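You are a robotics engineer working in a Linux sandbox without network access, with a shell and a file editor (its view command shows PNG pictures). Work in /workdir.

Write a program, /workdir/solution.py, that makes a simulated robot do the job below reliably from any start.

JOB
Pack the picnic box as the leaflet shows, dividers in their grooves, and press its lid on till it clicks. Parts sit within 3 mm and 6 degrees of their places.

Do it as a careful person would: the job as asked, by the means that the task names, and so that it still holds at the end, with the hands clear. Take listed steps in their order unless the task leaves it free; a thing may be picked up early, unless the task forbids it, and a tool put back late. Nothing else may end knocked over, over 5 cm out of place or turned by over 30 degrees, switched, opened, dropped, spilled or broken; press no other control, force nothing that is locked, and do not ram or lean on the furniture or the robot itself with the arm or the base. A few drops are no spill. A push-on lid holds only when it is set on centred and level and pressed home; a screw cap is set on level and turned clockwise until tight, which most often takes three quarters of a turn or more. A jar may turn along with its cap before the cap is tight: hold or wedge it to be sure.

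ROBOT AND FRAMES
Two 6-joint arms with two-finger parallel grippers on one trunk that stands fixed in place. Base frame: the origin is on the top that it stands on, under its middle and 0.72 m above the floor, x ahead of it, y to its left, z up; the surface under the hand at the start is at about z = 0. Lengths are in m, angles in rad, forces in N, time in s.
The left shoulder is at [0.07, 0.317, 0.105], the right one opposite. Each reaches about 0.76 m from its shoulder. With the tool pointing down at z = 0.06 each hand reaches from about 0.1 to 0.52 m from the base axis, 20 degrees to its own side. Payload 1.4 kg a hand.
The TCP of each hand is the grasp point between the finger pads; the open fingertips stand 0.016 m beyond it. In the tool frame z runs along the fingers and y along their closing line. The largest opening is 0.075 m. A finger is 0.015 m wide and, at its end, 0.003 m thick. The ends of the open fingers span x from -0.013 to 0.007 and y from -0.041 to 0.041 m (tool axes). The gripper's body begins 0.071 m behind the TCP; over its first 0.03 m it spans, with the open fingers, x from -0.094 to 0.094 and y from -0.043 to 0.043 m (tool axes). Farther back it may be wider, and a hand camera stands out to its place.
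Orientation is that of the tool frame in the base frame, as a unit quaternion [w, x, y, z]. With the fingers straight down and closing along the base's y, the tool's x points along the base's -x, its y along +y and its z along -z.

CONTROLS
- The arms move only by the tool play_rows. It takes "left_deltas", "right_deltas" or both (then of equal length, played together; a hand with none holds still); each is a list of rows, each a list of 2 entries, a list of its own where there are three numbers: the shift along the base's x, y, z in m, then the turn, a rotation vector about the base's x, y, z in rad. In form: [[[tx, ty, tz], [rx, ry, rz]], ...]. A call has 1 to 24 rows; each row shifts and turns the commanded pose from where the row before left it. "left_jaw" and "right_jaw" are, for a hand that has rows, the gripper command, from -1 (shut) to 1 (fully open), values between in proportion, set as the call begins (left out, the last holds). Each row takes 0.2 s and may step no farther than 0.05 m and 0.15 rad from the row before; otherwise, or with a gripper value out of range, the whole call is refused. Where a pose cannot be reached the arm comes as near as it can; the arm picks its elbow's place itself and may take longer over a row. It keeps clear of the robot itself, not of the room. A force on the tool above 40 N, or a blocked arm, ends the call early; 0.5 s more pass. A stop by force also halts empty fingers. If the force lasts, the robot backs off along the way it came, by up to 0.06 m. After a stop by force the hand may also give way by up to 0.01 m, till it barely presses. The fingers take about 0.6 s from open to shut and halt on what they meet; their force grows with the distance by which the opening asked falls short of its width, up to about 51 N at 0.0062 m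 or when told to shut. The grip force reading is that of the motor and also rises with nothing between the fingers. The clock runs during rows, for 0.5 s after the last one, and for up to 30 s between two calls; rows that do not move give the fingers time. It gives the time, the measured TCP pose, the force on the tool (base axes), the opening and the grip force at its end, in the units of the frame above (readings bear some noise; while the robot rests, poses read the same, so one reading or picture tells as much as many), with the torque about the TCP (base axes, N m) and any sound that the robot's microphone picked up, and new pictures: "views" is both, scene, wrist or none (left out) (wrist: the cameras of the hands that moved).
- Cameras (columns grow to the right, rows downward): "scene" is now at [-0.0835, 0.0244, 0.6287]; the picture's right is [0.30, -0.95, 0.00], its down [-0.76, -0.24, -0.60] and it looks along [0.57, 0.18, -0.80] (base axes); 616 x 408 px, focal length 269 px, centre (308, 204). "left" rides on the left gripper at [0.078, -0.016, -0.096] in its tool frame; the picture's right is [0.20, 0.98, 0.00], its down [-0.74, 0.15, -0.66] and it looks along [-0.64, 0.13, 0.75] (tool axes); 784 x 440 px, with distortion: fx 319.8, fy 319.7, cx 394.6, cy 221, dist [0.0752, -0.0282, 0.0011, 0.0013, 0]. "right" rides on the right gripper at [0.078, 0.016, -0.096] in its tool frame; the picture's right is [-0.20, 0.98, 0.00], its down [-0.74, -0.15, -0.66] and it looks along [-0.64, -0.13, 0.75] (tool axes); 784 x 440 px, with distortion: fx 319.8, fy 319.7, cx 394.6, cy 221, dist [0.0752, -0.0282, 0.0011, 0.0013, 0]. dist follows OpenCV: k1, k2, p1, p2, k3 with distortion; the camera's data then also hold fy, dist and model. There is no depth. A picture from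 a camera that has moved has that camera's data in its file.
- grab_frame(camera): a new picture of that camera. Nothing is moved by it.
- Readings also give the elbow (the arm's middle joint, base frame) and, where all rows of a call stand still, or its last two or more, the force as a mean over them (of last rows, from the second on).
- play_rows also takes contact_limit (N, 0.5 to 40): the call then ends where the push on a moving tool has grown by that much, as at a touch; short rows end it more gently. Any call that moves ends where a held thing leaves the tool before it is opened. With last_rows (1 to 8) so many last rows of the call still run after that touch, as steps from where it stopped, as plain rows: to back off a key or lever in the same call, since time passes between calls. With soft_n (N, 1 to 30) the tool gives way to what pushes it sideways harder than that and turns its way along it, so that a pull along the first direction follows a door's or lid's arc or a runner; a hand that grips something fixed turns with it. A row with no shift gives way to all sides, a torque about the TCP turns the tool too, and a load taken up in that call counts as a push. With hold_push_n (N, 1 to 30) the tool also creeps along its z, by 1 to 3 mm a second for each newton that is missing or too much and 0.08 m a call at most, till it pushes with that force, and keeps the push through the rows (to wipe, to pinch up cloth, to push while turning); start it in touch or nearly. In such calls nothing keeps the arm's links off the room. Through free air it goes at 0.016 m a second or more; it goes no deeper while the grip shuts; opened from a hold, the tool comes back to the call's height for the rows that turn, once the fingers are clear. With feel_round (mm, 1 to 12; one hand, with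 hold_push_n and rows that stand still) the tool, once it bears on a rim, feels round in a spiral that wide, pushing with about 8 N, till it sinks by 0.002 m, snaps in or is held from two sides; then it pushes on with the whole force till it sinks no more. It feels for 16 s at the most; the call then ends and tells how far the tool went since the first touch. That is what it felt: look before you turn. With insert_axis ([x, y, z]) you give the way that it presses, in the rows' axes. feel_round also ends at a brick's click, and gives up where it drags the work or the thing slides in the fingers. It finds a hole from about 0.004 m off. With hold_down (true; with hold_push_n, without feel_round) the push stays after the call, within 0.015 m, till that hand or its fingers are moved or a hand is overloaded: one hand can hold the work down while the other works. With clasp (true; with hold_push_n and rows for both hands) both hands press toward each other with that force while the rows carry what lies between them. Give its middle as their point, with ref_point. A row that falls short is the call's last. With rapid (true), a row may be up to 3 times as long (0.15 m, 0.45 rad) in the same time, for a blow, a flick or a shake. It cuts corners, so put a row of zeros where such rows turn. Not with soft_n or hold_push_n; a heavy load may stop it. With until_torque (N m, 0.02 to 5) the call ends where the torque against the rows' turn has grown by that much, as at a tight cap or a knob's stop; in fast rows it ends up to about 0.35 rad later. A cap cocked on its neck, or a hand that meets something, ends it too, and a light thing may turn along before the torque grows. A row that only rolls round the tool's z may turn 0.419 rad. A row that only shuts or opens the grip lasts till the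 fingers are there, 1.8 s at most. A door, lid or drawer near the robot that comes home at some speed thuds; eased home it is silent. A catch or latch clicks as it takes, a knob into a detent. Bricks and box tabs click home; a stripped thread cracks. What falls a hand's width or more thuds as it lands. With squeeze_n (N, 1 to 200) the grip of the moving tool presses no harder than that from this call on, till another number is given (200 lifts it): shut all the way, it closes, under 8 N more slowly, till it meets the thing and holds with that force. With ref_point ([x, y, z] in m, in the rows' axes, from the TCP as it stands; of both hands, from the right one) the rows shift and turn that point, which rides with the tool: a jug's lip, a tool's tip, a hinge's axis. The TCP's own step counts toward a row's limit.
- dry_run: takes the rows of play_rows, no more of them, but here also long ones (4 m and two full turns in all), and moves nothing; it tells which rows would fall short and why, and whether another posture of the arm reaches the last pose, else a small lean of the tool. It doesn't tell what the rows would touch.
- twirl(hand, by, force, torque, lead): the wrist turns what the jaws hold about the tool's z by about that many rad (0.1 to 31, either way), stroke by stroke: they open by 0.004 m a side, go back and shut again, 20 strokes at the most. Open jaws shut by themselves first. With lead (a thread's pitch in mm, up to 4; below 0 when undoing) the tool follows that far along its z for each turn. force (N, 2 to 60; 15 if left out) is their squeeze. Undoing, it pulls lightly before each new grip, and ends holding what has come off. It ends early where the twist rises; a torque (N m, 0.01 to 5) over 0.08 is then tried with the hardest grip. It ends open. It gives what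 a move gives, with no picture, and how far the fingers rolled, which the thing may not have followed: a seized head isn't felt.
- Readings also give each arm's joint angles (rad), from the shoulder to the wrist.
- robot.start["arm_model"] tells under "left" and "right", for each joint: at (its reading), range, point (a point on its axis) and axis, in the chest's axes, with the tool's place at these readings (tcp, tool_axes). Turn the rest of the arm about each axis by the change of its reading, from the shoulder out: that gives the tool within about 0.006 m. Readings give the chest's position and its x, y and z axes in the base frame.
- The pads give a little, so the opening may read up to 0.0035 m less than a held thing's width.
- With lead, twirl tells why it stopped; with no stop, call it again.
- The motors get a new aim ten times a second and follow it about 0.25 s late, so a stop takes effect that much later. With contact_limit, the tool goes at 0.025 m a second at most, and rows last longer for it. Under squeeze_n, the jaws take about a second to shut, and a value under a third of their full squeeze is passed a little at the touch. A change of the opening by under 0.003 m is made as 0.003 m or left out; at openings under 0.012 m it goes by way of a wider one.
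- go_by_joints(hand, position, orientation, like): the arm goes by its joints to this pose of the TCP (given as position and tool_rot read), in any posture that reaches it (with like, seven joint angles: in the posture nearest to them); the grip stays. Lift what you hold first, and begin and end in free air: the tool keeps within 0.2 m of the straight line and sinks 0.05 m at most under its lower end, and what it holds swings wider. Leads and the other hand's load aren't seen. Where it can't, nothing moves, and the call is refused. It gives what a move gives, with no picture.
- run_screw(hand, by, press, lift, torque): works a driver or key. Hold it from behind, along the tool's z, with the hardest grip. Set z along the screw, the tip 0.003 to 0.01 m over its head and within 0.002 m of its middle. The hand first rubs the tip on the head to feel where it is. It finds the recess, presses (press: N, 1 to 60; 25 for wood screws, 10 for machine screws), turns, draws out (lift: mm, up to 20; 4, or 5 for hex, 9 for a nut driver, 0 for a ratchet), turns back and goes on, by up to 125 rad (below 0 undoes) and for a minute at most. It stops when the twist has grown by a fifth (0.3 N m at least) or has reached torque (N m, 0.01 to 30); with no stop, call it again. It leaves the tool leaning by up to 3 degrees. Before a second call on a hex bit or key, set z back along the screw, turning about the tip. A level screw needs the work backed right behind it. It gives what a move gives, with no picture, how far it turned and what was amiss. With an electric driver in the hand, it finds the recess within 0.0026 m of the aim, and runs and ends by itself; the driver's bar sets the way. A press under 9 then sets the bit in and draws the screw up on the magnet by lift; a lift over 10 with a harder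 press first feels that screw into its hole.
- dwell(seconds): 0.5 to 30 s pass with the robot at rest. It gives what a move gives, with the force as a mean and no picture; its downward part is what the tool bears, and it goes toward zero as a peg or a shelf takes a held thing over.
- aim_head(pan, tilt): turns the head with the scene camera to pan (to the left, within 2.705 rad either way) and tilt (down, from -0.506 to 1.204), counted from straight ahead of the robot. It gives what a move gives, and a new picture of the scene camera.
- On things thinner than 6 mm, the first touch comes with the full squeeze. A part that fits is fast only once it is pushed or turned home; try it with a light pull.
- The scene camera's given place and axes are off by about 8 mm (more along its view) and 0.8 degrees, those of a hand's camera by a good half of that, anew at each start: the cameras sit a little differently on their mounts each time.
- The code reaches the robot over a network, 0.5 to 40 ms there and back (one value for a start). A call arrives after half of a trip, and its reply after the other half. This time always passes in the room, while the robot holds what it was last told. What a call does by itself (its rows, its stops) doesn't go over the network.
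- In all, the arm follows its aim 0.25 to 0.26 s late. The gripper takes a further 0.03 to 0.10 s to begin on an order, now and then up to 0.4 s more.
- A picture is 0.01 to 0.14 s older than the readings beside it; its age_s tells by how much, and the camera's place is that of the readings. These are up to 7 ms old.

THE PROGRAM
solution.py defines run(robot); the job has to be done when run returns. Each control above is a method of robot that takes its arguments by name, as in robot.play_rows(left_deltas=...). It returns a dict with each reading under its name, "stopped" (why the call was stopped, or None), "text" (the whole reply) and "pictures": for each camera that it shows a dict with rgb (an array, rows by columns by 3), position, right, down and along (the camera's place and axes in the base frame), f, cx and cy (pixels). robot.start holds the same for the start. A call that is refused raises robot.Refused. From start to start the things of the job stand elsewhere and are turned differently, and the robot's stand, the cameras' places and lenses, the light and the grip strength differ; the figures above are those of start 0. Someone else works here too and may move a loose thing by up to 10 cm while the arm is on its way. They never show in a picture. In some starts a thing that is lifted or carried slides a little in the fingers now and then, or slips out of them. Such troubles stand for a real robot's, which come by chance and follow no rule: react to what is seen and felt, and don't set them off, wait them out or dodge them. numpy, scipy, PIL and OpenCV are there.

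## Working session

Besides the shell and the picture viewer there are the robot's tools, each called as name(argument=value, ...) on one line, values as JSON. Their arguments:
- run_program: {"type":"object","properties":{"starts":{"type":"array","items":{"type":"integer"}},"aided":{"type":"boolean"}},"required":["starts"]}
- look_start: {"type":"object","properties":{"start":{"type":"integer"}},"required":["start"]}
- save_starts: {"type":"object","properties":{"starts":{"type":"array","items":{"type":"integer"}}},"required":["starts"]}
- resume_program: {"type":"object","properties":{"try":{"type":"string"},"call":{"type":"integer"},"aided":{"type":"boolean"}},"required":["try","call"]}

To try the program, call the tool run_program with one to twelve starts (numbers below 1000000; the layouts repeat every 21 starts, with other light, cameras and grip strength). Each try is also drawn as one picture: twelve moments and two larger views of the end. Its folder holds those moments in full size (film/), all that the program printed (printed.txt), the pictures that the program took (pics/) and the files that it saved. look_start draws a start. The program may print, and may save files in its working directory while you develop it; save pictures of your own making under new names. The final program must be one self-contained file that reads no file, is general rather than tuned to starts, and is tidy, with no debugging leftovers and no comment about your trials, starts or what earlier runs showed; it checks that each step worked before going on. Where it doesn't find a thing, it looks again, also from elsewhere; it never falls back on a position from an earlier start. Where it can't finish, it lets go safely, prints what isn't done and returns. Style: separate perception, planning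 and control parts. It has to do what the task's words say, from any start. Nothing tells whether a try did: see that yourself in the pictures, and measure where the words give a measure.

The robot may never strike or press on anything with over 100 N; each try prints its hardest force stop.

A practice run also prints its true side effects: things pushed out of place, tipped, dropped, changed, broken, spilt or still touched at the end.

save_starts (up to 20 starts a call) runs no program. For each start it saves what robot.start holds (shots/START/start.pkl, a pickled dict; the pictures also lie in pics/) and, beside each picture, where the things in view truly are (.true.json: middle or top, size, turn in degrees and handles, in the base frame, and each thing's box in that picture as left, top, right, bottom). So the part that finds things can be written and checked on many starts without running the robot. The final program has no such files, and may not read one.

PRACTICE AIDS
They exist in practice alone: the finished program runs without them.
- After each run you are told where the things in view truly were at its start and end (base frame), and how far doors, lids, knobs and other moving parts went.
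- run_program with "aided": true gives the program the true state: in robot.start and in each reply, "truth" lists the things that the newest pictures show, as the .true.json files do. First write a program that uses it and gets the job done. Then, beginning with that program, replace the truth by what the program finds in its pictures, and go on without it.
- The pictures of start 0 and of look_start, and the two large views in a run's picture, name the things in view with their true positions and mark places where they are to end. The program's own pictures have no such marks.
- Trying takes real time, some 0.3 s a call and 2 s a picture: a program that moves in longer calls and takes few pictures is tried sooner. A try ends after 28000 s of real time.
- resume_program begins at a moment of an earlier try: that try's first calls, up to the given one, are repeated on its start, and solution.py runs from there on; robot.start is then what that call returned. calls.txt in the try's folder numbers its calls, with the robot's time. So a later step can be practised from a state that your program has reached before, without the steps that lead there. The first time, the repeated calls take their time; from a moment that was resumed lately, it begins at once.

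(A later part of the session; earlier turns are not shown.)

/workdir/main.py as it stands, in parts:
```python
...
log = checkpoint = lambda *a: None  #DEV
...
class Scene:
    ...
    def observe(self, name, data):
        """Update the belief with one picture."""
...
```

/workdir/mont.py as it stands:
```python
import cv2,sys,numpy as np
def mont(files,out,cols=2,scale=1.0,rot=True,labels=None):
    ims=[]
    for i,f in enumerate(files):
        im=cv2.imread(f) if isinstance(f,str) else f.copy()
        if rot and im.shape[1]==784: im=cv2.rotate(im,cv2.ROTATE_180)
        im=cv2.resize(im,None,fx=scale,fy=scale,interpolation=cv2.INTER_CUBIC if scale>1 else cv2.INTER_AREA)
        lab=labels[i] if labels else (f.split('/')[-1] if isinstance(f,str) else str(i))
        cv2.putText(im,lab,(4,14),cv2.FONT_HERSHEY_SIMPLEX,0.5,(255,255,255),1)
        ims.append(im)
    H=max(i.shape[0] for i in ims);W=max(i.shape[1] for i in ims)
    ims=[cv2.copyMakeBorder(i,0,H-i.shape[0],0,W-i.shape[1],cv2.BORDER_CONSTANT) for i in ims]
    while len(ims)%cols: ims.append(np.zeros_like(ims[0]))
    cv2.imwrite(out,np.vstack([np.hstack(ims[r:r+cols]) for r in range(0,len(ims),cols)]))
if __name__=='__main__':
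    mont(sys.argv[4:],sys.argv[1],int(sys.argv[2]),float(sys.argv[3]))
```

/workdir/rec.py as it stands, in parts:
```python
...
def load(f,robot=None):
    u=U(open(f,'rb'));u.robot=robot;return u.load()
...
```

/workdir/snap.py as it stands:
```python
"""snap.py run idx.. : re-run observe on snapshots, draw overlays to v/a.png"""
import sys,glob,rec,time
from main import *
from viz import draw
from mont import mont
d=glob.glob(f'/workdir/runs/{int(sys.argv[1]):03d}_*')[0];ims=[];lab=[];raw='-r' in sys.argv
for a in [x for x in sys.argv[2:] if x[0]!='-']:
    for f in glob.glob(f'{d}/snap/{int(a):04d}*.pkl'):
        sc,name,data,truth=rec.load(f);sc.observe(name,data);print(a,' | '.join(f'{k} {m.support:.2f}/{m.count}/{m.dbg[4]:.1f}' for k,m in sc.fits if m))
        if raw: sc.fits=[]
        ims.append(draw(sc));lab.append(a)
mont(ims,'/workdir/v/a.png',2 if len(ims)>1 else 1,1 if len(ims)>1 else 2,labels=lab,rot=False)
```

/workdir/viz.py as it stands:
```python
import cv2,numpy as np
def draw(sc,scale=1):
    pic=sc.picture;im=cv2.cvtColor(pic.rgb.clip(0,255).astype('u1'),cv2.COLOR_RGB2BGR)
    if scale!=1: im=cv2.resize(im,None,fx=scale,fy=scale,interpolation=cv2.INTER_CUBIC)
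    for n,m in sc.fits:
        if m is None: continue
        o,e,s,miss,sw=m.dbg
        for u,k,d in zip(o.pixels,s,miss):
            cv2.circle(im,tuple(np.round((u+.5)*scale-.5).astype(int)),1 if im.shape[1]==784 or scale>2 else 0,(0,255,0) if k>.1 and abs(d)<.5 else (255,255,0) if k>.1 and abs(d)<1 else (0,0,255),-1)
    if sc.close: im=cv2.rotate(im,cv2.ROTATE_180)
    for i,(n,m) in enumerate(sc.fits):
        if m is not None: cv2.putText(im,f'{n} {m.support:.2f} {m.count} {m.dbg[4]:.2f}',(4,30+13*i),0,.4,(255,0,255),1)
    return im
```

run_program(starts=[7], aided=true)

```text
start 7: the program ran to its end; ended at 324 s after 268 calls; force stops 0; side effects: picnic roll2 broken; picture: runs/008_start7/film.png
truly, at the start (base frame, m): seaweed rice roll middle [0.558, 0.562, 0.021], turned -145.0 degrees; long divider middle [0.297, 0.021, 0.026], turned -135.0 degrees; short divider middle [0.269, 0.049, 0.026], turned -135.0 degrees; sauce bottle middle [0.19, 0.052, 0.026], turned 36.0 degrees; seaweed rice roll middle [0.571, 0.706, 0.015], turned 57.0 degrees; seaweed rice roll middle [0.48, 0.596, 0.015], turned -46.0 degrees; seaweed rice roll middle [0.498, 0.464, 0.021], turned 176.0 degrees; fluted cup middle [0.368, 0.416, 0.017], turned -28.0 degrees; rice cake middle [0.298, 0.364, 0.022], turned -118.0 degrees; fluted cup middle [0.105, 0.15, 0.017], turned 77.0 degrees; rice cake middle [0.164, 0.375, 0.016], turned 145.0 degrees; omelette slice middle [0.249, 0.102, 0.021], turned 78.0 degrees; omelette slice middle [0.352, 0.011, 0.021], turned -116.0 degrees; snap lid middle [0.684, 0.481, 0.031], turned -33.0 degrees; flags drawer middle [0.437, -0.414, 0.042], slid to 0.0 (shut 0.0, open 0.22); candles drawer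 middle [0.437, -0.414, -0.098], slid to 0.0 (shut 0.0, open 0.22)
truly, at the end (base frame, m): seaweed rice roll middle [0.436, 0.223, 0.025], turned -145.0 degrees; long divider middle [0.405, 0.227, 0.027], turned 50.0 degrees; short divider middle [0.364, 0.247, 0.027], turned 133.0 degrees; sauce bottle middle [0.19, 0.052, 0.026], turned 36.0 degrees; seaweed rice roll middle [0.384, 0.163, 0.025], turned -84.0 degrees; seaweed rice roll middle [0.467, 0.251, 0.025], turned -97.0 degrees; seaweed rice roll middle [0.408, 0.193, 0.025], turned 81.0 degrees; fluted cup middle [0.368, 0.416, 0.017], turned -28.0 degrees; rice cake middle [0.298, 0.364, 0.022], turned -118.0 degrees; fluted cup middle [0.105, 0.15, 0.017], turned 76.0 degrees; omelette slice middle [0.249, 0.102, 0.021], turned 78.0 degrees; omelette slice middle [0.352, 0.011, 0.021], turned -116.0 degrees; snap lid middle [0.656, 0.471, 0.031], turned -32.0 degrees; picnic lunch kit board middle [0.438, 0.297, 0.009], turned -135.0 degrees; picnic box middle [0.393, 0.24, 0.019], turned -136.0 degrees; flags drawer middle [0.437, -0.414, 0.042], slid to 0.0 (shut 0.0, open 0.22)
truly, parts that move: flags drawer slides from 0 (shut) to 220 (open) mm: 0 at the start, 0 to 0 on the way, 0 at the end; candles drawer slides from 0 (shut) to 220 (open) mm: 0 at the start, 0 to 0 on the way, 0 at the end
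Trying again with the blue cup: it is not where it was
Not done from here on: the blue cup
```

```bash
cd /workdir; cut -c1-210 runs/008_start7/dev.txt | head -150
```

```text
   0    0.0     5   look scene 4.7s mat 0.84/138 | leaflet 0.85/95 | box found 1.87 0.98/45 | lid found 1.45 0.93/177 | long divider fou 0.95/40 | short divider fo 0.75/40 | roll found 1.59 0.90/49 | roll found
   1    8.3    15    travel [-0.8  2.5 -0.6  2.7  0.7  8.4]
   2    8.3    18   look left 0.8s fingers 0.95/148 | mat 0.95/106 | box 0.87/179 | omelette found 1 1.00/54
   3   12.7    23    travel [-0.1  1.   0.7  2.2 -2.6  5. ]
   4   12.7    26   look left 1.6s fingers 0.96/148 | mat 0.95/109 | box 0.94/137 | pink cake found  0.95/40
   4   12.7    26 ===  long divider
   4   12.7    26 pick long divider left (np.float64(0.131947237247298), np.float64(0.007588932330828507)) [290.5  12.4  25.9] True
   5   15.9    30    travel [-1.2  0.6  2.2  5.   7.4  3. ]
   7   25.1    43    travel [-0.7 -0.6 -1.2  4.2 -0.9 -3.8]
   8   25.1    47   look left 2.1s mat 0.90/109 | omelette 0.97/63 | long divider fou 0.79/73 | short divider fo 0.94/36 | omelette found 1 1.00/46 | bottle found 1.8 0.99/73
   9   28.1    50    slide [ -1.   -0.2   1.2 -13.4   4.9  -0.1] [ 1.  -1.4  0.2]
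  10   28.1    52   look left 0.8s mat 1.00/59 | long divider 0.94/52 | short divider 0.94/18 | omelette 1.00/33 | omelette 1.00/63 | bottle 1.00/19 | red cup found 1. 1.00/21
  11   30.0    54    slide [ 1.1 -2.9  1.   2.  -4.4  8.6] [-1.3 -0.3 -0.7]
  12   30.9    55    slide [-1.   1.2 -0.6  9.3  3.7 -0.2] [-0.5  1.7 -0.2]
  13   31.8    56    slide [ 1.   0.9 -1.7  2.6 -1.1  0.5] [-0.3  0.5  0.4]
  14   32.7    58    slide [ 0.2  0.3  0.5  0.9 -2.  -2.2] [ 0.2 -0.2  1.3]
  15   32.7    60   look left 0.8s mat 1.00/54 | long divider 0.95/62 | short divider 1.00/25 | omelette 1.00/51 | omelette 1.00/78 | bottle 1.00/19
  16   34.4    62    slide [ 0.4  0.1  0.9 -2.7  1.5  2.9] [-1.7  1.4  1. ]
  17   36.3    66  shut 2.3 2.8 34.3 [ 0.2 -0.1  0.7 -0.3 -0.3 -1.7]
  18   37.2    68 bring room 10.0
  20   46.4    89    travel [-0.4 -1.   0.1 -2.3 -1.2  1.4]
  21   46.4    92   look left 1.6s mat 0.96/154 | box 0.94/185 | long divider 0.50/70 | pink cake 0.97/40
  22   49.0    98    slide [ 1.7  0.4 -1.2 -0.  -1.9  0.2] [1.1 0.7 1.1]
  23   49.9   100    slide [-0.3 -0.2  0.9 -1.  -4.6 -4.3] [-1.7  1.  -1.1]
  24   49.9   104   look left 2.0s mat 0.99/139 | box 0.88/208 | long divider 0.52/69 | pink cake 0.74/43
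  24   49.9   104  hover [   -0.3    -0.2    31.3     8.     -5.9 -3137.3]
  25   52.9   110    slide [-1.2 -0.8  0.6  2.3  0.9 -2.4] [ 1.3 -0.7  0.1]
  26   53.8   112    slide [0.2 0.5 0.3 1.3 2.7 2. ] [ 1.7 -0.2 -0.2]
  27   53.8   115   look left 1.7s mat 1.00/134 | box 0.76/216 | long divider 0.52/69 | pink cake 0.69/45
  27   53.8   115  hover [    0.4    -0.1    25.4     0.9     1.5 -3141.1]
  28   56.5   122    slide [ 0.4 -0.   0.5  1.1  0.3 -0.6] [1.2 0.4 0.2]
  29   57.4   125    slide [ 0.4 -0.   0.5  1.1  0.3 -0.6] [ 0.3 -0.6 -0.6]
  30   58.4   127    slide [-1.8  0.6 -1.6  3.1  5.6 -0.6] [-1.7 -0.6 -0.5]
  31   59.3   129    slide [-0.7 -0.4 -1.3  2.  -1.5 -2.4] [-0.5  0.2  0.6]
  32   60.2   131    slide [ 1.   0.9 -0.1 -2.9 -5.7  4. ] [-0.5  0.  -0.4]
  33   61.1   132    slide [ 1.3 -0.7  1.4 -2.4 -1.1  4.1] [ 0.2 -1.2 -0.7]
  34   61.1   136   look left 1.9s mat 1.00/135 | box 0.65/216 | long divider 0.51/69 | pink cake 0.91/45
  34   61.1   136  hover [   0.1   -0.8   24.6   -1.     4.2 3138.3]
  36   64.2   143   look left 1.4s mat 1.00/133 | box 0.75/220 | long divider 0.52/69 | pink cake 0.80/45
  36   64.2   143  down True [-0.4  0.5  1.1] [  -0.     0.4   22.9    1.9   -0.1 3138.5]
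  38   66.7   151   look left 1.8s mat 1.00/134 | box 0.76/221 | long divider 0.46/74 | pink cake 0.78/46
  38   66.7   151  down True [ 0.  -0.7  3.9] [   -0.3     0.4    19.7    -3.2     5.  -3139.4]
  40   69.8   161   look left 1.4s mat 1.00/130 | box 0.60/229 | long divider 0.66/62 | pink cake 0.81/47
  40   69.8   161  down True [-0.7 -0.2  3.3] [   -0.5    -3.7    12.6    -5.   -156.5 -3119.3]
  42   72.3   171   look left 1.1s mat 1.00/113 | box 0.57/235 | long divider 0.80/60 | pink cake 0.74/46
  42   72.3   171  down True [ 0.  -0.9  9.3] [   -0.4    -3.6     7.2     5.7   -15.6 -3124.3]
  43   74.5   178 STOP stopped in row 2 (left hand): the force on the tool changed by as much as was asked; the commanded pose now lies on the row's line, as far along as the tool got [('stopped in row 2 (left 
  44   74.5   181   look left 1.9s mat 1.00/112 | box 0.81/233 | long divider 0.82/60 | pink cake 0.67/45
  44   74.5   181  down False [-1.5  0.1  0.9] [    1.4    -3.6     7.2    15.1     0.8 -3124.4]
  47   78.5   194   look left 2.1s mat 1.00/130 | box 0.88/195 | long divider 0.93/131 | pink cake 0.91/45
  47   78.5   194 DONE long divider True [    1.2    -2.2     7.2    11.    -12.9 -3132.2]
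  47   78.5   194 ===  short divider
  47   78.5   194 pick short divider left (np.float64(0.10604711997330724), np.float64(0.007555186689216634)) [264.8  42.4  25.9] True
  48   82.3   199    travel [ 1.2 -0.   0.8  6.8 -4.2  9.2]
  49   82.3   201   look left 1.2s mat 0.86/127 | short divider 0.98/44 | red cup 0.98/45 | omelette 1.00/57 | omelette 0.94/49 | bottle 0.88/80
  50   84.5   204    slide [ 0.1 -1.9 -2.4 -5.3 -1.  -0.8] [ 0.5 -0.2  0.4]
  51   84.5   207   look left 1.8s mat 0.94/116 | short divider 0.94/47 | red cup 1.00/37 | omelette 1.00/61 | omelette 0.98/47 | bottle 0.82/84
  52   87.2   210    slide [-0.6  0.4 -0.1 -5.6 -0.9  1.9] [-0.6  0.6  0.6]
  53   88.2   211    slide [-1.3  0.3 -0.6  1.   4.2 -4.5] [-0.2 -0.4  1.8]
  54   89.1   213    slide [ 1.  -0.3  1.4 -3.8  0.2 -0.2] [-0.2 -0.1 -0.5]
  55   90.0   214    slide [ 0.   0.   0.7 -0.9  3.6 -2.8] [-1.7  1.  -0.3]
  56   90.0   217   look left 0.9s mat 0.99/101 | short divider 0.96/55 | omelette 1.00/71 | omelette 1.00/48 | bottle 0.73/101
  57   91.9   219    slide [-0.7  0.3  0.7  1.7 -0.2 -7. ] [-0.4  0.1 -0.9]
  58   93.1   222  shut 2.0 2.8 55.7 [-0.2 -0.1 -0.6  1.1  7.2 -1. ]
  59   94.0   224 bring room 10.0
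  60   97.5   233    travel [-0.1 -0.7  1.3  0.2  6.2 -3.9]
  61   97.5   237   look left 1.6s mat 0.99/109 | box 0.75/221 | long divider 0.11/131 | short divider 0.59/58 | omelette 0.96/24 | omelette 0.96/48 | long divider fou 0.56/108
  62  100.1   243    slide [-0.5 -0.4 -0.8 -0.8  2.6 -0.5] [ 0.3 -0.5  0.5]
  63  100.1   247   look left 2.6s mat 1.00/18 | box 0.50/254 | short divider 0.60/58 | omelette 1.00/28
  63  100.1   247  hover [    0.3     1.     32.4    13.4     7.7 -3141.5]
  64  103.7   254    slide [ 0.6  0.8 -0.1 -0.8 -4.   2.5] [-0.6  1.1  0.5]
  65  104.6   257    slide [-0.1  0.1  0.5 -1.4 -5.9  2.5] [-0.4  1.  -0.5]
  66  104.6   261   look left 2.4s mat 0.95/19 | box 0.62/260 | short divider 0.59/58 | omelette 1.00/26
  66  104.6   261  hover [  -0.3   -0.1   25.5    4.9    6.2 3140.6]
  67  107.9   267    slide [-0.1 -0.3  0.3 -1.3 -4.3  1. ] [-0.9  0.  -1. ]
  68  107.9   271   look left 2.2s mat 0.94/18 | box 0.63/260 | short divider 0.64/58 | omelette 1.00/26
  68  107.9   271  hover [  -0.1    0.1   25.6   -2.1    7.8 3140.6]
  70  111.2   282   look left 2.4s mat 0.90/20 | box 0.63/263 | short divider 0.60/58 | omelette 1.00/20
  70  111.2   282  down True [-0.1 -0.2  1.5] [   1.8    0.7   22.5  -15.7    4.9 3141.5]
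  72  114.8   294   look left 2.3s mat 0.93/15 | box 0.65/265 | short divider 0.60/52 | omelette 1.00/17
  72  114.8   294  down True [ 1.2  0.2 -0.4] [   -0.8    -0.5    16.8     7.2     1.4 -3141.6]
  74  118.2   305   look left 1.9s box 0.81/248 | short divider 0.60/52
  74  118.2   305  down True [-2.4  0.9 -1.2] [    0.5     0.     13.     -7.1    -4.4 -3136.6]
  76  121.3   315   look left 1.7s box 0.82/249 | short divider 0.60/47 | long divider fou 0.51/61
  76  121.3   315  down True [ 1.9 -0.9  0. ] [   -1.7     0.      5.3    -6.8    -2.1 -3141.5]
  78  124.2   323   look left 0.9s box 0.83/254 | short divider 0.60/45 | long divider fou 0.53/58
  78  124.2   323  down True [ 1.4 -0.5  5.2] [   -0.8    -0.3     2.     -6.6    -5.6 -3141.1]
  81  127.4   332   look left 1.9s mat 0.98/57 | box 0.71/246 | short divider 0.92/74 | omelette 1.00/33 | long divider fou 0.71/110
  81  127.4   332 DONE short divider True [   -1.4     2.8     1.2   -11.4    94.5 -3132.7]
  81  127.4   332 ===  roll
  81  127.4   332 pick roll left (np.float64(1.1668853080354573), np.float64(0.009114524381680549)) [475.3 590.   15.9] True
  82  133.0   338    travel [ -0.2   3.4   0.7   2.2 -10.3   5.1]
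  83  133.0   343   look left 1.6s fingers 0.85/148 | mat 0.80/80 | lid found 1.46 0.91/168 | roll found 1.58 0.98/95 | roll found 1.50 0.96/68 | roll found 1.31 0.78/91
  84  135.8   346    slide [ -0.8  -1.   -1.4 -10.3  10.5  -5.3] [-2.2 -1.5 -0.8]
  85  135.8   348   look left 0.4s fingers 0.94/148 | mat 0.64/58 | roll 0.91/105 | roll 1.00/96 | roll 0.97/68 | lid 0.96/172
  86  137.2   350    slide [-0.4 -0.8  0.1 -0.3 -1.4  2.6] [-1.5 -0.8  0.4]
  87  138.1   351    slide [ 2.7 -0.3 -0.6  6.  -8.7  2. ] [-0.7 -1.5  0.7]
  88  139.0   352    slide [-1.3 -0.3  0.6 -0.8 -0.1  2.7] [0.1 1.1 0.3]
  89  140.0   354    slide [-0.1  0.2  2.4  2.2  1.1 -0.2] [ 1.4  1.5 -0.4]
  90  140.9   355    slide [ 0.5  0.4  1.4  1.2  3.6 -0.8] [-1.   0.1  0. ]
  91  141.8   356    slide [-1.1  0.1 -0.7  0.5  5.1 -0.5] [-0.5 -0.1 -0.7]
  92  142.7   357    slide [-0.9 -1.4 -2.4 -0.3  2.6 -1.4] [-0.9 -0.3 -0.2]
  93  142.7   359   look left 0.2s fingers 0.94/148 | mat 0.93/54 | roll 0.97/103 | roll 0.96/98 | roll 1.00/48 | lid 0.96/134
  94  143.9   361    slide [ 1.6  1.7  2.5  3.7 -8.8  0.8] [ 1.1  0.7 -0.4]
  95  144.8   363    slide [-0.5 -0.2  0.5 -2.4  0.8 -0.9] [-0.1  0.3 -0.3]
  96  146.7   365  shut 30.4 35.8 3.2 [ 1.9 -0.  -1.9  0.4 -3.8 -0.7]
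  97  147.6   367 bring room 1.5086003770180532
  98  150.4   372    travel [ 2.4  0.5  1.5 -5.8 -8.5  0.8]
  99  150.4   377   look left 3.8s fingers 0.90/119 | mat 0.77/107 | box 0.93/136 | roll 0.59/76 | lid 0.29/239 | lid found 1.45 0.81/256 | long divider fou 0.54/95 | roll found 1.83 1.00/79
 100  155.2   388    slide [ 1.7 -0.8 -1.7  4.7  3.6  0.5] [-0.2  0.   1. ]
 101  156.1   391    slide [-2.   0.8  0.8  0.   1.   1.2] [-2.   1.  -1.3]
 102  157.0   393    slide [-1.8  1.1  0.5 -0.1  1.   1.2] [-0.1 -0.5 -1.3]
 103  157.9   395    slide [ 0.1 -0.9  0.8 -0.9 -0.9 -1.4] [ 1.3 -0.1 -0.1]
 104  157.9   397   look left 0.4s fingers 0.89/118 | mat 1.00/90 | box 0.91/141 | roll 0.39/77 | roll 1.00/80 | lid 0.74/244
 105  159.4   401    slide [ 2.3  1.  -1.9 -1.7 -3.   2.7] [-0.5 -0.6  1.3]
 106  160.3   403    slide [ 0.3 -0.4  1.3 -3.8 -5.6 -2.3] [-2.4  0.7 -0.6]
 107  161.2   405    slide [-0.5 -1.3  1.1  0.8  6.1 -5. ] [ 1.5 -0.2  0.4]
 108  162.2   407    slide [-1.5  0.1 -1.2  1.3  3.5 -0.5] [ 0.5  0.3 -1.4]
 109  163.1   408    slide [-0.6 -0.7 -0.3  0.2  1.5 -3.1] [ 1.  -0.7 -1. ]
 110  163.1   411   look left 0.7s fingers 0.91/117 | mat 0.94/98 | box 0.87/171 | short divider 0.96/53 | roll 0.52/60 | roll 0.85/81 | lid 0.82/233
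 111  164.8   414    slide [ 0.9 -0.4  0.6 -2.8 -1.3  1.2] [ 1.  -0.3 -0.8]
 112  165.7   417    slide [-0.6  0.2 -1.3 -1.   1.3  1.7] [-1.3  1.  -1.4]
 113  166.6   419    slide [ 0.7 -0.7  0.3  1.9 -2.9  0.5] [ 1.9 -0.8 -1.2]
 114  167.6   421    slide [ 0.1 -0.1  0.4  1.7 -1.1  0.6] [-1.  -0.3 -0.6]
 115  168.5   423    slide [ 0.5  0.8 -1.4 -1.9  1.7  3.7] [-0.8 -0.2  0.4]
 116  169.4   425    slide [-0.7  0.3 -0.  -1.9  1.7 -2.7] [-1.6  0.6  0.8]
 117  169.4   427   look left 0.6s fingers 0.72/103 | mat 0.08/75 | box 0.94/140 | short divider 0.84/153 | roll 0.38/34 | roll 0.65/79 | lid 0.69/224
 118  171.0   431    slide [-0.8 -0.7 -0.3 -0.8  5.9 -3. ] [-1.1  0.6 -0.2]
 119  171.9   433    slide [-0.7 -0.1 -0.1 -0.9  5.9 -3. ] [1.  0.1 2.1]
 122  174.2   442   look left 0.6s fingers 0.90/155 | mat 1.00/101 | box 0.94/128 | roll 0.69/80 | roll 0.99/80 | lid 0.80/247
 122  174.2   442 DONE roll True [  -0.9    1.7    1.6  -56.3   34.9 -696.5]
 122  174.2   442 ===  roll
 122  174.2   442 pick roll left (np.float64(1.711403853960317), np.float64(0.008341529278918474)) [552.8 554.7  20.9] True
 123  177.8   448    travel [-1.   0.4  0.3 -6.3  4.8 -3.6]
 124  177.8   450   look left 0.8s fingers 0.92/148 | mat 0.97/96 | roll 0.98/106 | roll 0.94/78 | lid 0.08/336 | lid found 1.47 0.87/262
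 125  179.7   452    slide [  0.8   0.7  -0.3  -3.8 -10.   -2.5] [-0.1 -1.1  1.3]
 126  179.7   454   look left 0.2s fingers 0.93/149 | mat 0.97/107 | roll 1.00/101 | roll 0.92/77 | lid 0.87/322
 127  180.8   455    slide [ 0.2  0.1  0.1  4.8 -4.6  3.8] [-1.4 -2.3  0. ]
 128  181.7   457    slide [ 0.2 -0.2 -1.5 -4.1  9.9  3.2] [-0.1 -0.3  0.9]
 129  182.6   458    slide [-1.7  0.5  0.3 -2.2  4.9  6.3] [-1.8 -1.3 -0.1]
 130  183.5   459    slide [-1.4 -0.4 -0.3 -0.5  3.2  2.5] [-2.5 -1.6  0.4]
 131  184.4   461    slide [-0.5  0.  -0.1  4.5  0.1 -4.4] [-0.1 -0.9 -0.5]
 132  184.4   463   look left 0.3s fingers 0.93/148 | mat 0.86/70 | roll 1.00/102 | roll 0.32/25 | roll 0.89/80 | lid 0.82/334
 133  185.7   465    slide [ 0.2  0.9  1.4  5.8 -4.4 -3.1] [ 0.8 -0.3  0.4]
 134  186.7   466    slide [ 1.2  0.9  1.8  2.3 -6.9 -4.4] [ 1.8  0.7 -0.2]
 135  187.6   468    slide [ 0.6 -0.5  0.6 -4.5 -4.   1.9] [ 0.6  0.2 -1.5]
 136  189.5   472  shut 30.0 35.8 5.1 [ 1.3  1.2 -1.9  2.  -6.5  3.3]
 137  190.4   474 bring room 1.1998443107060477
 138  193.6   481    travel [ 1.6 -2.2  2.6 -0.7 -9.7  5.5]
 139  193.6   484   look left 1.2s fingers 0.89/117 | mat 0.84/121 | box 0.90/131 | short divider 0.82/80 | roll 0.24/55 | roll 0.61/74 | lid 0.82/133 | roll found 1.67 0.90/60 | blue cup found 1 1.00/46
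```

View /workdir/runs/008_start7/film.png

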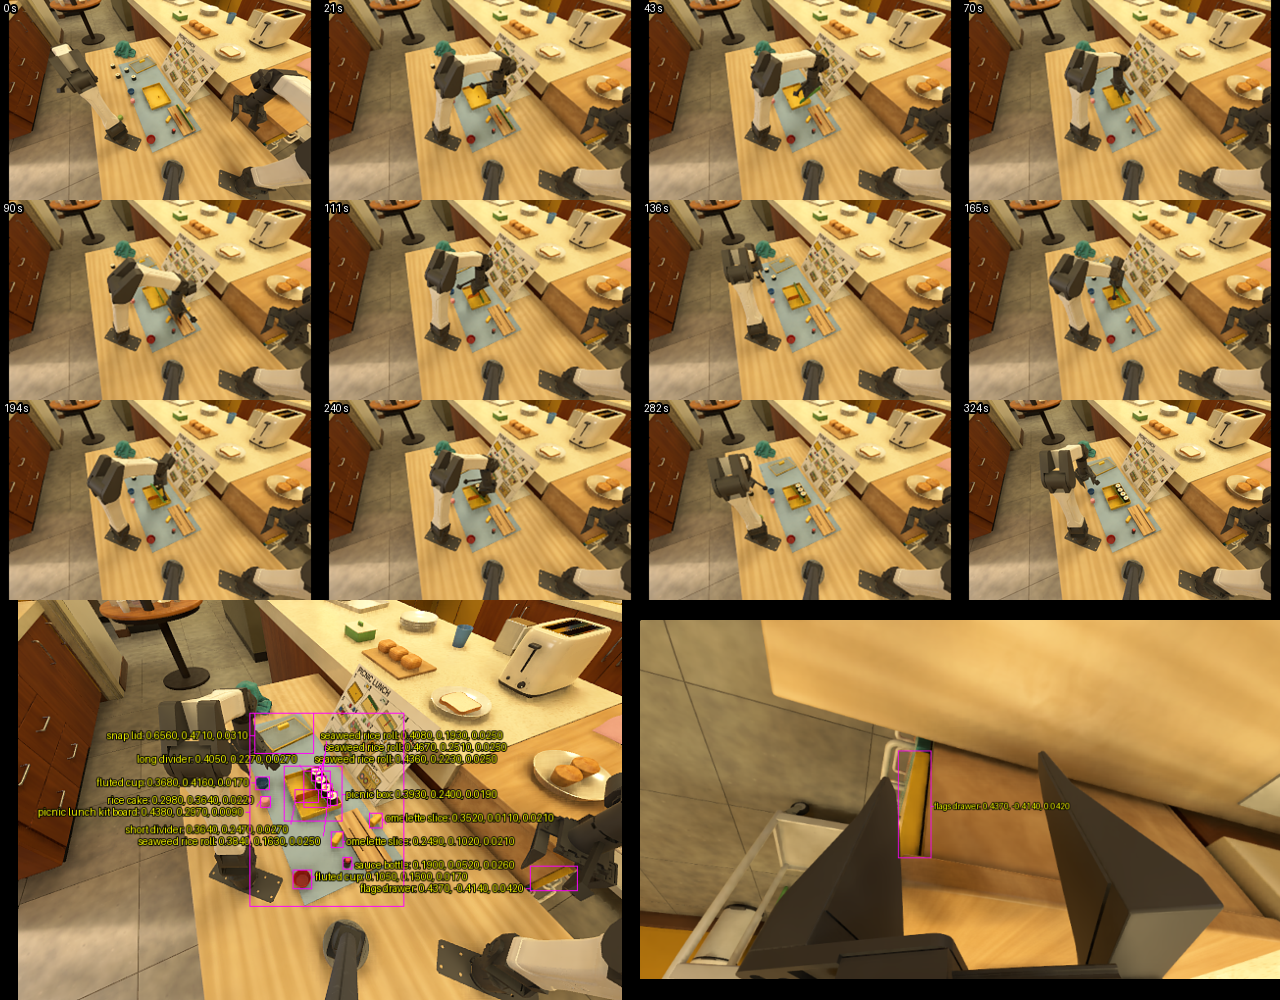

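```bash
cd /workdir; python3 snap.py 8 21 34 38 40 47 61 | cut -c1-200
```

```text
21 mat 0.96/154/0.0 | box 0.94/185/0.1 | long divider 0.50/70/-0.0 | pink cake 0.97/40/0.1
34 mat 1.00/135/0.2 | box 0.65/216/0.2 | long divider 0.51/69/-0.0 | pink cake 0.91/45/-0.1
38 mat 1.00/134/-0.2 | box 0.76/221/-0.1 | long divider 0.46/74/-0.0 | pink cake 0.78/46/0.0
40 mat 1.00/130/-0.1 | box 0.60/229/0.0 | long divider 0.66/62/-0.1 | pink cake 0.81/47/-0.1
47 mat 1.00/130/0.1 | box 0.88/195/0.0 | long divider 0.93/131/0.0 | pink cake 0.91/45/0.1
61 mat 0.99/109/0.0 | box 0.75/221/-0.0 | long divider 0.11/131/-0.0 | short divider 0.59/58/-0.0 | omelette 0.96/24/-0.1 | omelette 0.96/48/-0.0 | long divider found 1.06 0.56/108/-0.1
```

View /workdir/v/a.png

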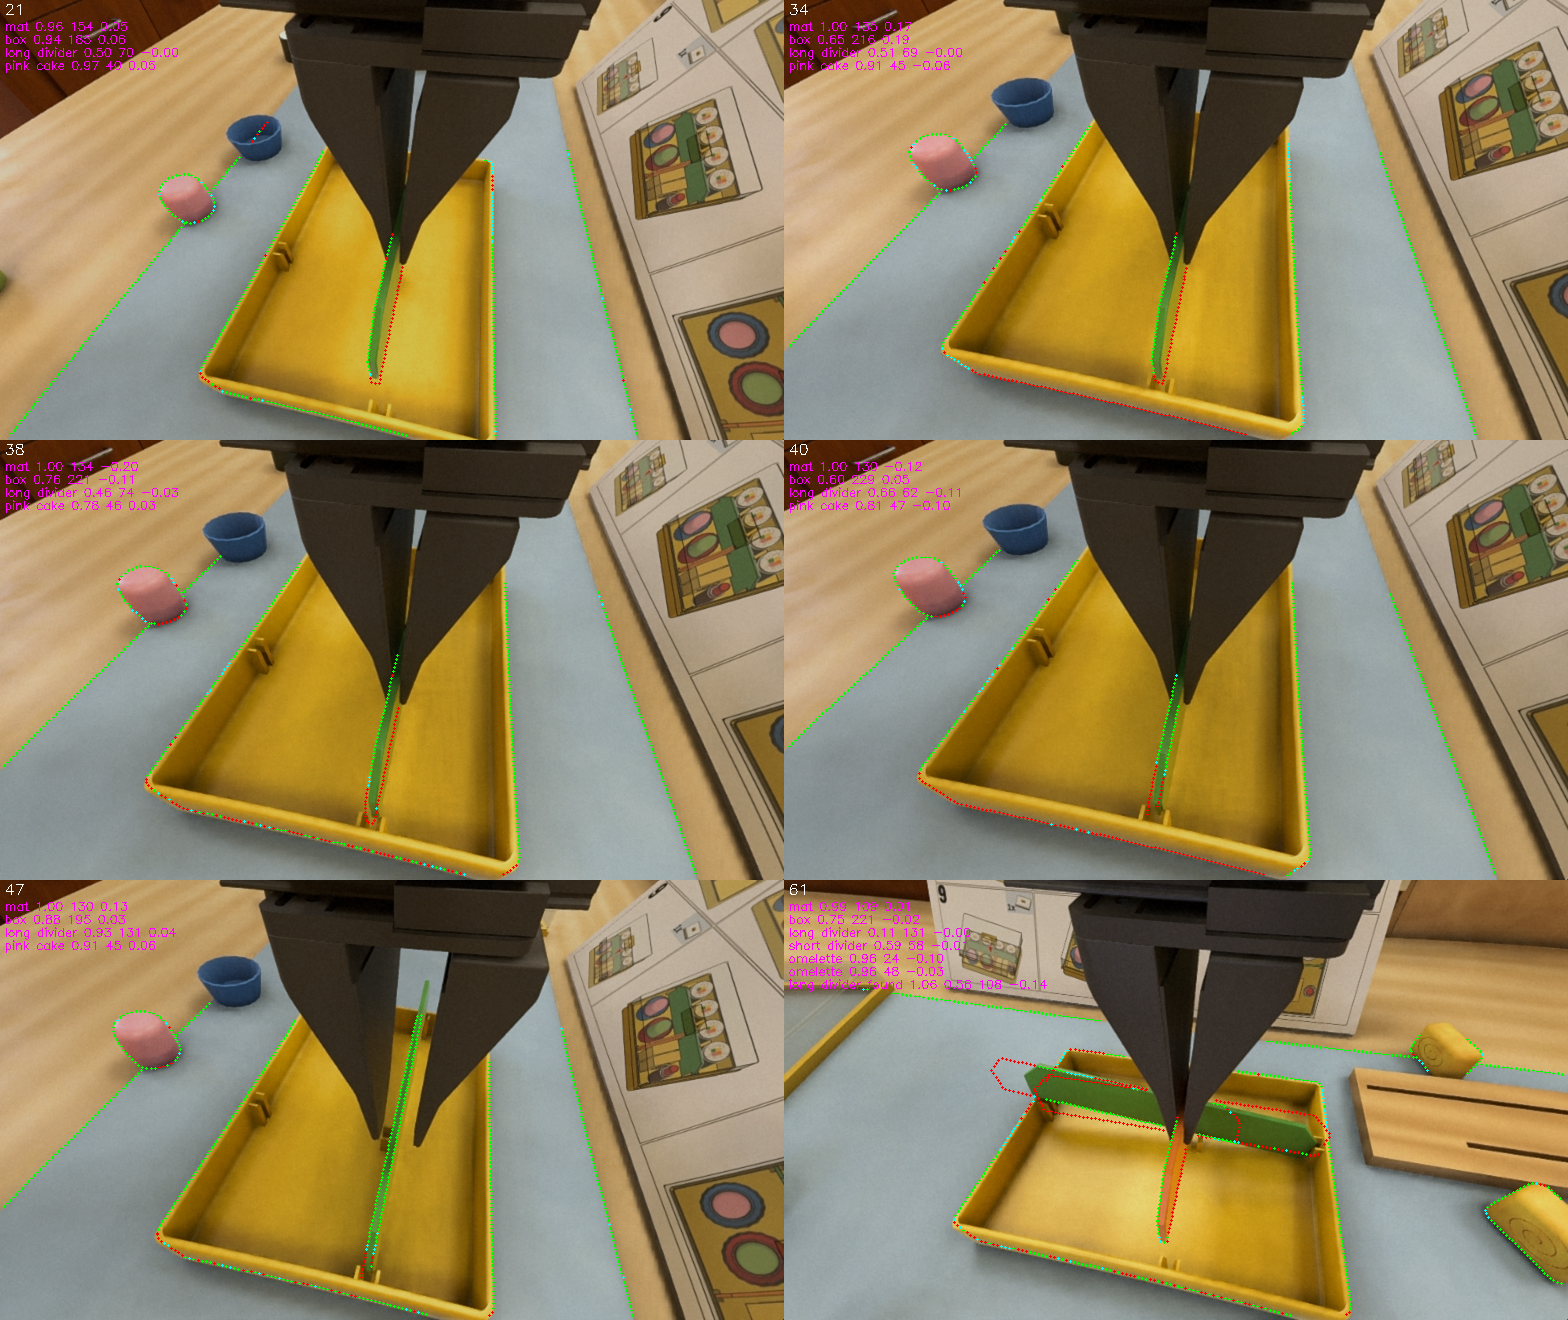

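```bash
cd /workdir; cat > zm.py <<'EOF'
"""zm.py run scale w h  idx:x:y ... : zoomed crops (rotated coords), raw and with outline"""
import sys,glob,rec
from main import *
from mont import mont
d=glob.glob(f'/workdir/runs/{int(sys.argv[1]):03d}_*')[0];s=float(sys.argv[2]);w,h=int(sys.argv[3]),int(sys.argv[4]);ims=[];lab=[]
for a in sys.argv[5:]:
    i,x,y=map(int,a.split(':'))
    sc,name,data,truth=rec.load(glob.glob(f'{d}/snap/{i:04d}*.pkl')[0]);sc.observe(name,data);print(i,' | '.join(f'{k} {m.support:.2f}/{m.count}/{m.dbg[4]:.1f}' for k,m in sc.fits if m))
    im=cv2.cvtColor(sc.picture.rgb.clip(0,255).astype('u1'),cv2.COLOR_RGB2BGR)
    if sc.close: im=cv2.rotate(im,cv2.ROTATE_180)
    x0,y0=x-w//2,y-h//2
    im=cv2.resize(cv2.copyMakeBorder(im,200,200,200,200,0)[y0+200:y0+200+h,x0+200:x0+200+w],None,fx=s,fy=s,interpolation=cv2.INTER_CUBIC)
    for n,m in sc.fits:
        if m is None: continue
        o,e,st,miss,sw=m.dbg
        for u,k,dd in zip(o.pixels,st,miss):
            if sc.close: u=sc.picture.size-1-u
            cv2.circle(im,tuple(np.round((u-(x0,y0)+.5)*s-.5).astype(int)),1,(0,255,0) if k>.1 and abs(dd)<.5 else (255,255,0) if k>.1 and abs(dd)<1 else (255,0,255),-1)
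    ims.append(im);lab.append(str(i))
mont(ims,'/workdir/v/a.png',max(1,int(1600/(w*s))) if len(ims)>1 else 1,1,labels=lab,rot=False)
EOF
python3 zm.py 8 3.3 120 190 21:385:320 34:375:330 40:380:330 47:385:330 15:385:320 63:385:310 78:385:330 81:385:330; python3 - <<'EOF'
import pickle,numpy as np
f=open('/workdir/runs/008_start7/log.pkl','rb')
while 1:
    try: n,name,kw,r=pickle.load(f)
    except EOFError: break
    if n in(21,34,38,40,44,47,61,81): print(n,name,[(t['name'],t['centre'],t['yaw'],t['tilt'],t['foot_top_z']) for t in r.get('truth',{}).get('things',[]) if 'div' in t['name'] or 'box' in t['name']] if isinstance(r.get('truth'),dict) else [(t['name'],t['centre'],t['yaw'],t['tilt'],t['foot_top_z']) for t in r.get('truth',[]) if 'div' in t['name'] or 'box' in t['name']])
    if n in(17,43,96): print(r['text'][:1800])
EOF
```

```text
21 mat 0.96/154/0.0 | box 0.94/185/0.1 | long divider 0.50/70/-0.0 | pink cake 0.97/40/0.1
34 mat 1.00/135/0.2 | box 0.65/216/0.2 | long divider 0.51/69/-0.0 | pink cake 0.91/45/-0.1
40 mat 1.00/130/-0.1 | box 0.60/229/0.0 | long divider 0.66/62/-0.1 | pink cake 0.81/47/-0.1
47 mat 1.00/130/0.1 | box 0.88/195/0.0 | long divider 0.93/131/0.0 | pink cake 0.91/45/0.1
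15 mat 1.00/54/0.0 | long divider 0.95/62/-0.0 | short divider 1.00/25/-0.0 | omelette 1.00/51/-0.0 | omelette 1.00/78/-0.0 | bottle 1.00/19/-0.0
63 mat 1.00/18/-0.0 | box 0.50/254/-0.1 | short divider 0.60/58/-0.1 | omelette 1.00/28/-0.1
78 box 0.83/254/-0.1 | short divider 0.60/45/-0.0 | long divider found 1.12 0.53/58/0.0
81 mat 0.98/57/0.1 | box 0.71/246/0.0 | short divider 0.92/74/-0.4 | omelette 1.00/33/-0.1 | long divider found 1.36 0.71/110/0.5
clock: 36.3
left_position: [0.3235, 0.0448, 0.0432]
left_tool_rot: [0.025, 0.915, 0.402, 0.002]
left_wrist_force: [-0.2, 1.3, -0.1]
left_mean force: [-0.51, 0.7, 0.1]
left_wrist_torque: [-0.02, 0.02, -0.01]
left_grip_width: 0.0023
left_gripper_force: 34.3
left_joint angles: [0.883, 0.372, 0.0, 1.707, 1.014, 1.562, -1.429]
left_elbow: [0.133, 0.21, 0.3509]
right_position: [0.2541, -0.3522, 0.1478]
right_tool_rot: [0.004, 0.131, 0.991, -0.002]
right_wrist_force: [0.3, 0.1, 0.5]
right_mean force: [0.56, -0.1, 0.15]
right_wrist_torque: [-0.02, 0.0, -0.01]
right_grip_width: 0.0749
right_gripper_force: 0.0
right_joint angles: [-0.26, -0.106, 0.0, 1.834, 1.405, 1.574, 0.005]
right_elbow: [0.0519, -0.2982, 0.3681]
left joints allow a turn about the tool's z of: [0.524, -3.665]
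chest position: [-0.0, -0.0, 0.1051]
chest axes: [[1.0, 0.0, 0.0], [0.0, 1.0, 0.0], [0.0, 0.0, 1.0]]
head pan, tilt: [0.356, 0.908]
21 grab_frame [('long divider', [0.411, 0.228, 0.086], 45.0, 1, [0.069, 0.103]), ('short divider', [0.269, 0.049, 0.026], -135.0, 0, [0.009, 0.043]), ('picnic box', [0.395, 0.239, 0.019], -135.0, 0, [0.006, 0.032])]
34 grab_frame [('long divider', [0.41, 0.227, 0.05], 45.0, 1, [0.032, 0.067]), ('short divider', [0.269, 0.049, 0.026], -135.0, 0, [0.009, 0.043]), ('picnic box', [0.395, 0.239, 0.019], -135.0, 0, [0.006, 0.032])]
38 grab_frame [('long divider', [0.411, 0.227, 0.046], 45.0, 2, [0.026, 0.066]), ('short divider', [0.269, 0.049, 0.026], -135.0, 0, [0.009, 0.043]), ('picnic box', [0.395, 0.239, 0.019], -135.0, 0, [0.006, 0.032])]
40 grab_frame [('long divider', [0.411, 0.228, 0.041], 45.0, 5, [0.016, 0.066]), ('short divider', [0.269, 0.049, 0.026], -135.0, 0, [0.009, 0.043]), ('picnic box', [0.395, 0.239, 0.019], -135.0, 0, [0.006, 0.032])]
clock: 74.5
left_position: [0.3778, 0.1932, 0.0486]
left_tool_rot: [0.03, -0.393, 0.918, -0.054]
left_wrist_force: [-1.5, 0.1, 0.9]
left_wrist_torque: [0.06, -0.03, 0.06]
left_grip_width: 0.0023
left_gripper_force: 34.0
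left_joint angles: [0.187, 0.262, 0.0, 1.841, 0.93, 1.515, 0.998]
left_elbow: [0.1469, 0.2839, 0.3601]
right_position: [0.2539, -0.3525, 0.1481]
right_tool_rot: [0.004, 0.131, 0.991, -0.003]
right_wrist_force: [-0.4, 0.2, -0.8]
right_wrist_torque: [-0.03, 0.02, 0.0]
right_grip_width: 0.0749
right_gripper_force: 0.1
right_joint angles: [-0.262, -0.108, 0.0, 1.836, 1.405, 1.576, 0.003]
right_elbow: [0.0519, -0.2982, 0.3681]
left joints allow a turn about the tool's z of: [3.142, -1.047]
chest position: [-0.0, -0.0, 0.1051]
chest axes: [[1.0, 0.0, 0.0], [0.0, 1.0, 0.0], [0.0, 0.0, 1.0]]
head pan, tilt: [0.356, 0.908]
stopped in row 2 (left hand): the force on the tool changed by as much as was asked; the commanded pose now lies on the row's line, as far along as the tool got
44 grab_frame [('long divider', [0.41, 0.229, 0.038], 45.0, 9, [0.01, 0.066]), ('short divider', [0.269, 0.049, 0.026], -135.0, 0, [0.009, 0.043]), ('picnic box', [0.395, 0.239, 0.019], -135.0, 0, [0.006, 0.032])]
47 grab_frame [('long divider', [0.41, 0.228, 0.038], 45.0, 8, [0.01, 0.066]), ('short divider', [0.269, 0.049, 0.026], -135.0, 0, [0.009, 0.043]), ('picnic box', [0.395, 0.239, 0.019], -135.0, 0, [0.006, 0.032])]
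61 grab_frame [('long divider', [0.41, 0.228, 0.038], 45.0, 8, [0.01, 0.066]), ('short divider', [0.367, 0.246, 0.082], 135.0, 1, [0.065, 0.1]), ('picnic box', [0.395, 0.239, 0.019], -135.0, 0, [0.006, 0.032])]
81 grab_frame [('long divider', [0.412, 0.226, 0.038], 43.0, 8, [0.01, 0.066]), ('short divider', [0.367, 0.244, 0.027], 135.0, 0, [0.01, 0.044]), ('picnic box', [0.395, 0.239, 0.019], -135.0, 0, [0.006, 0.032])]
clock: 146.7
left_position: [0.4761, 0.6011, 0.0367]
left_tool_rot: [0.347, -0.365, 0.853, 0.138]
left_wrist_force: [-0.1, -0.6, -0.1]
left_mean force: [-0.1, -0.03, -0.08]
left_wrist_torque: [0.0, -0.02, -0.01]
left_grip_width: 0.0304
left_gripper_force: 3.2
left_joint angles: [-0.599, 0.501, 0.0, 1.698, 0.183, 1.696, 0.159]
left_elbow: [0.1811, 0.3829, 0.3368]
right_position: [0.254, -0.3525, 0.1482]
right_tool_rot: [0.004, 0.131, 0.991, -0.003]
right_wrist_force: [-0.2, 0.4, -0.1]
right_mean force: [-0.05, 0.04, 0.06]
right_wrist_torque: [0.02, -0.03, 0.02]
right_grip_width: 0.0749
right_gripper_force: 0.0
right_joint angles: [-0.262, -0.108, 0.0, 1.834, 1.405, 1.576, 0.002]
right_elbow: [0.052, -0.2981, 0.3669]
left joints allow a turn about the tool's z of: [2.269, -1.92]
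chest position: [-0.0, -0.0, 0.1051]
chest axes: [[1.0, 0.0, 0.0], [0.0, 1.0, 0.0], [0.0, 0.0, 1.0]]
head pan, tilt: [0.356, 0.908]
```

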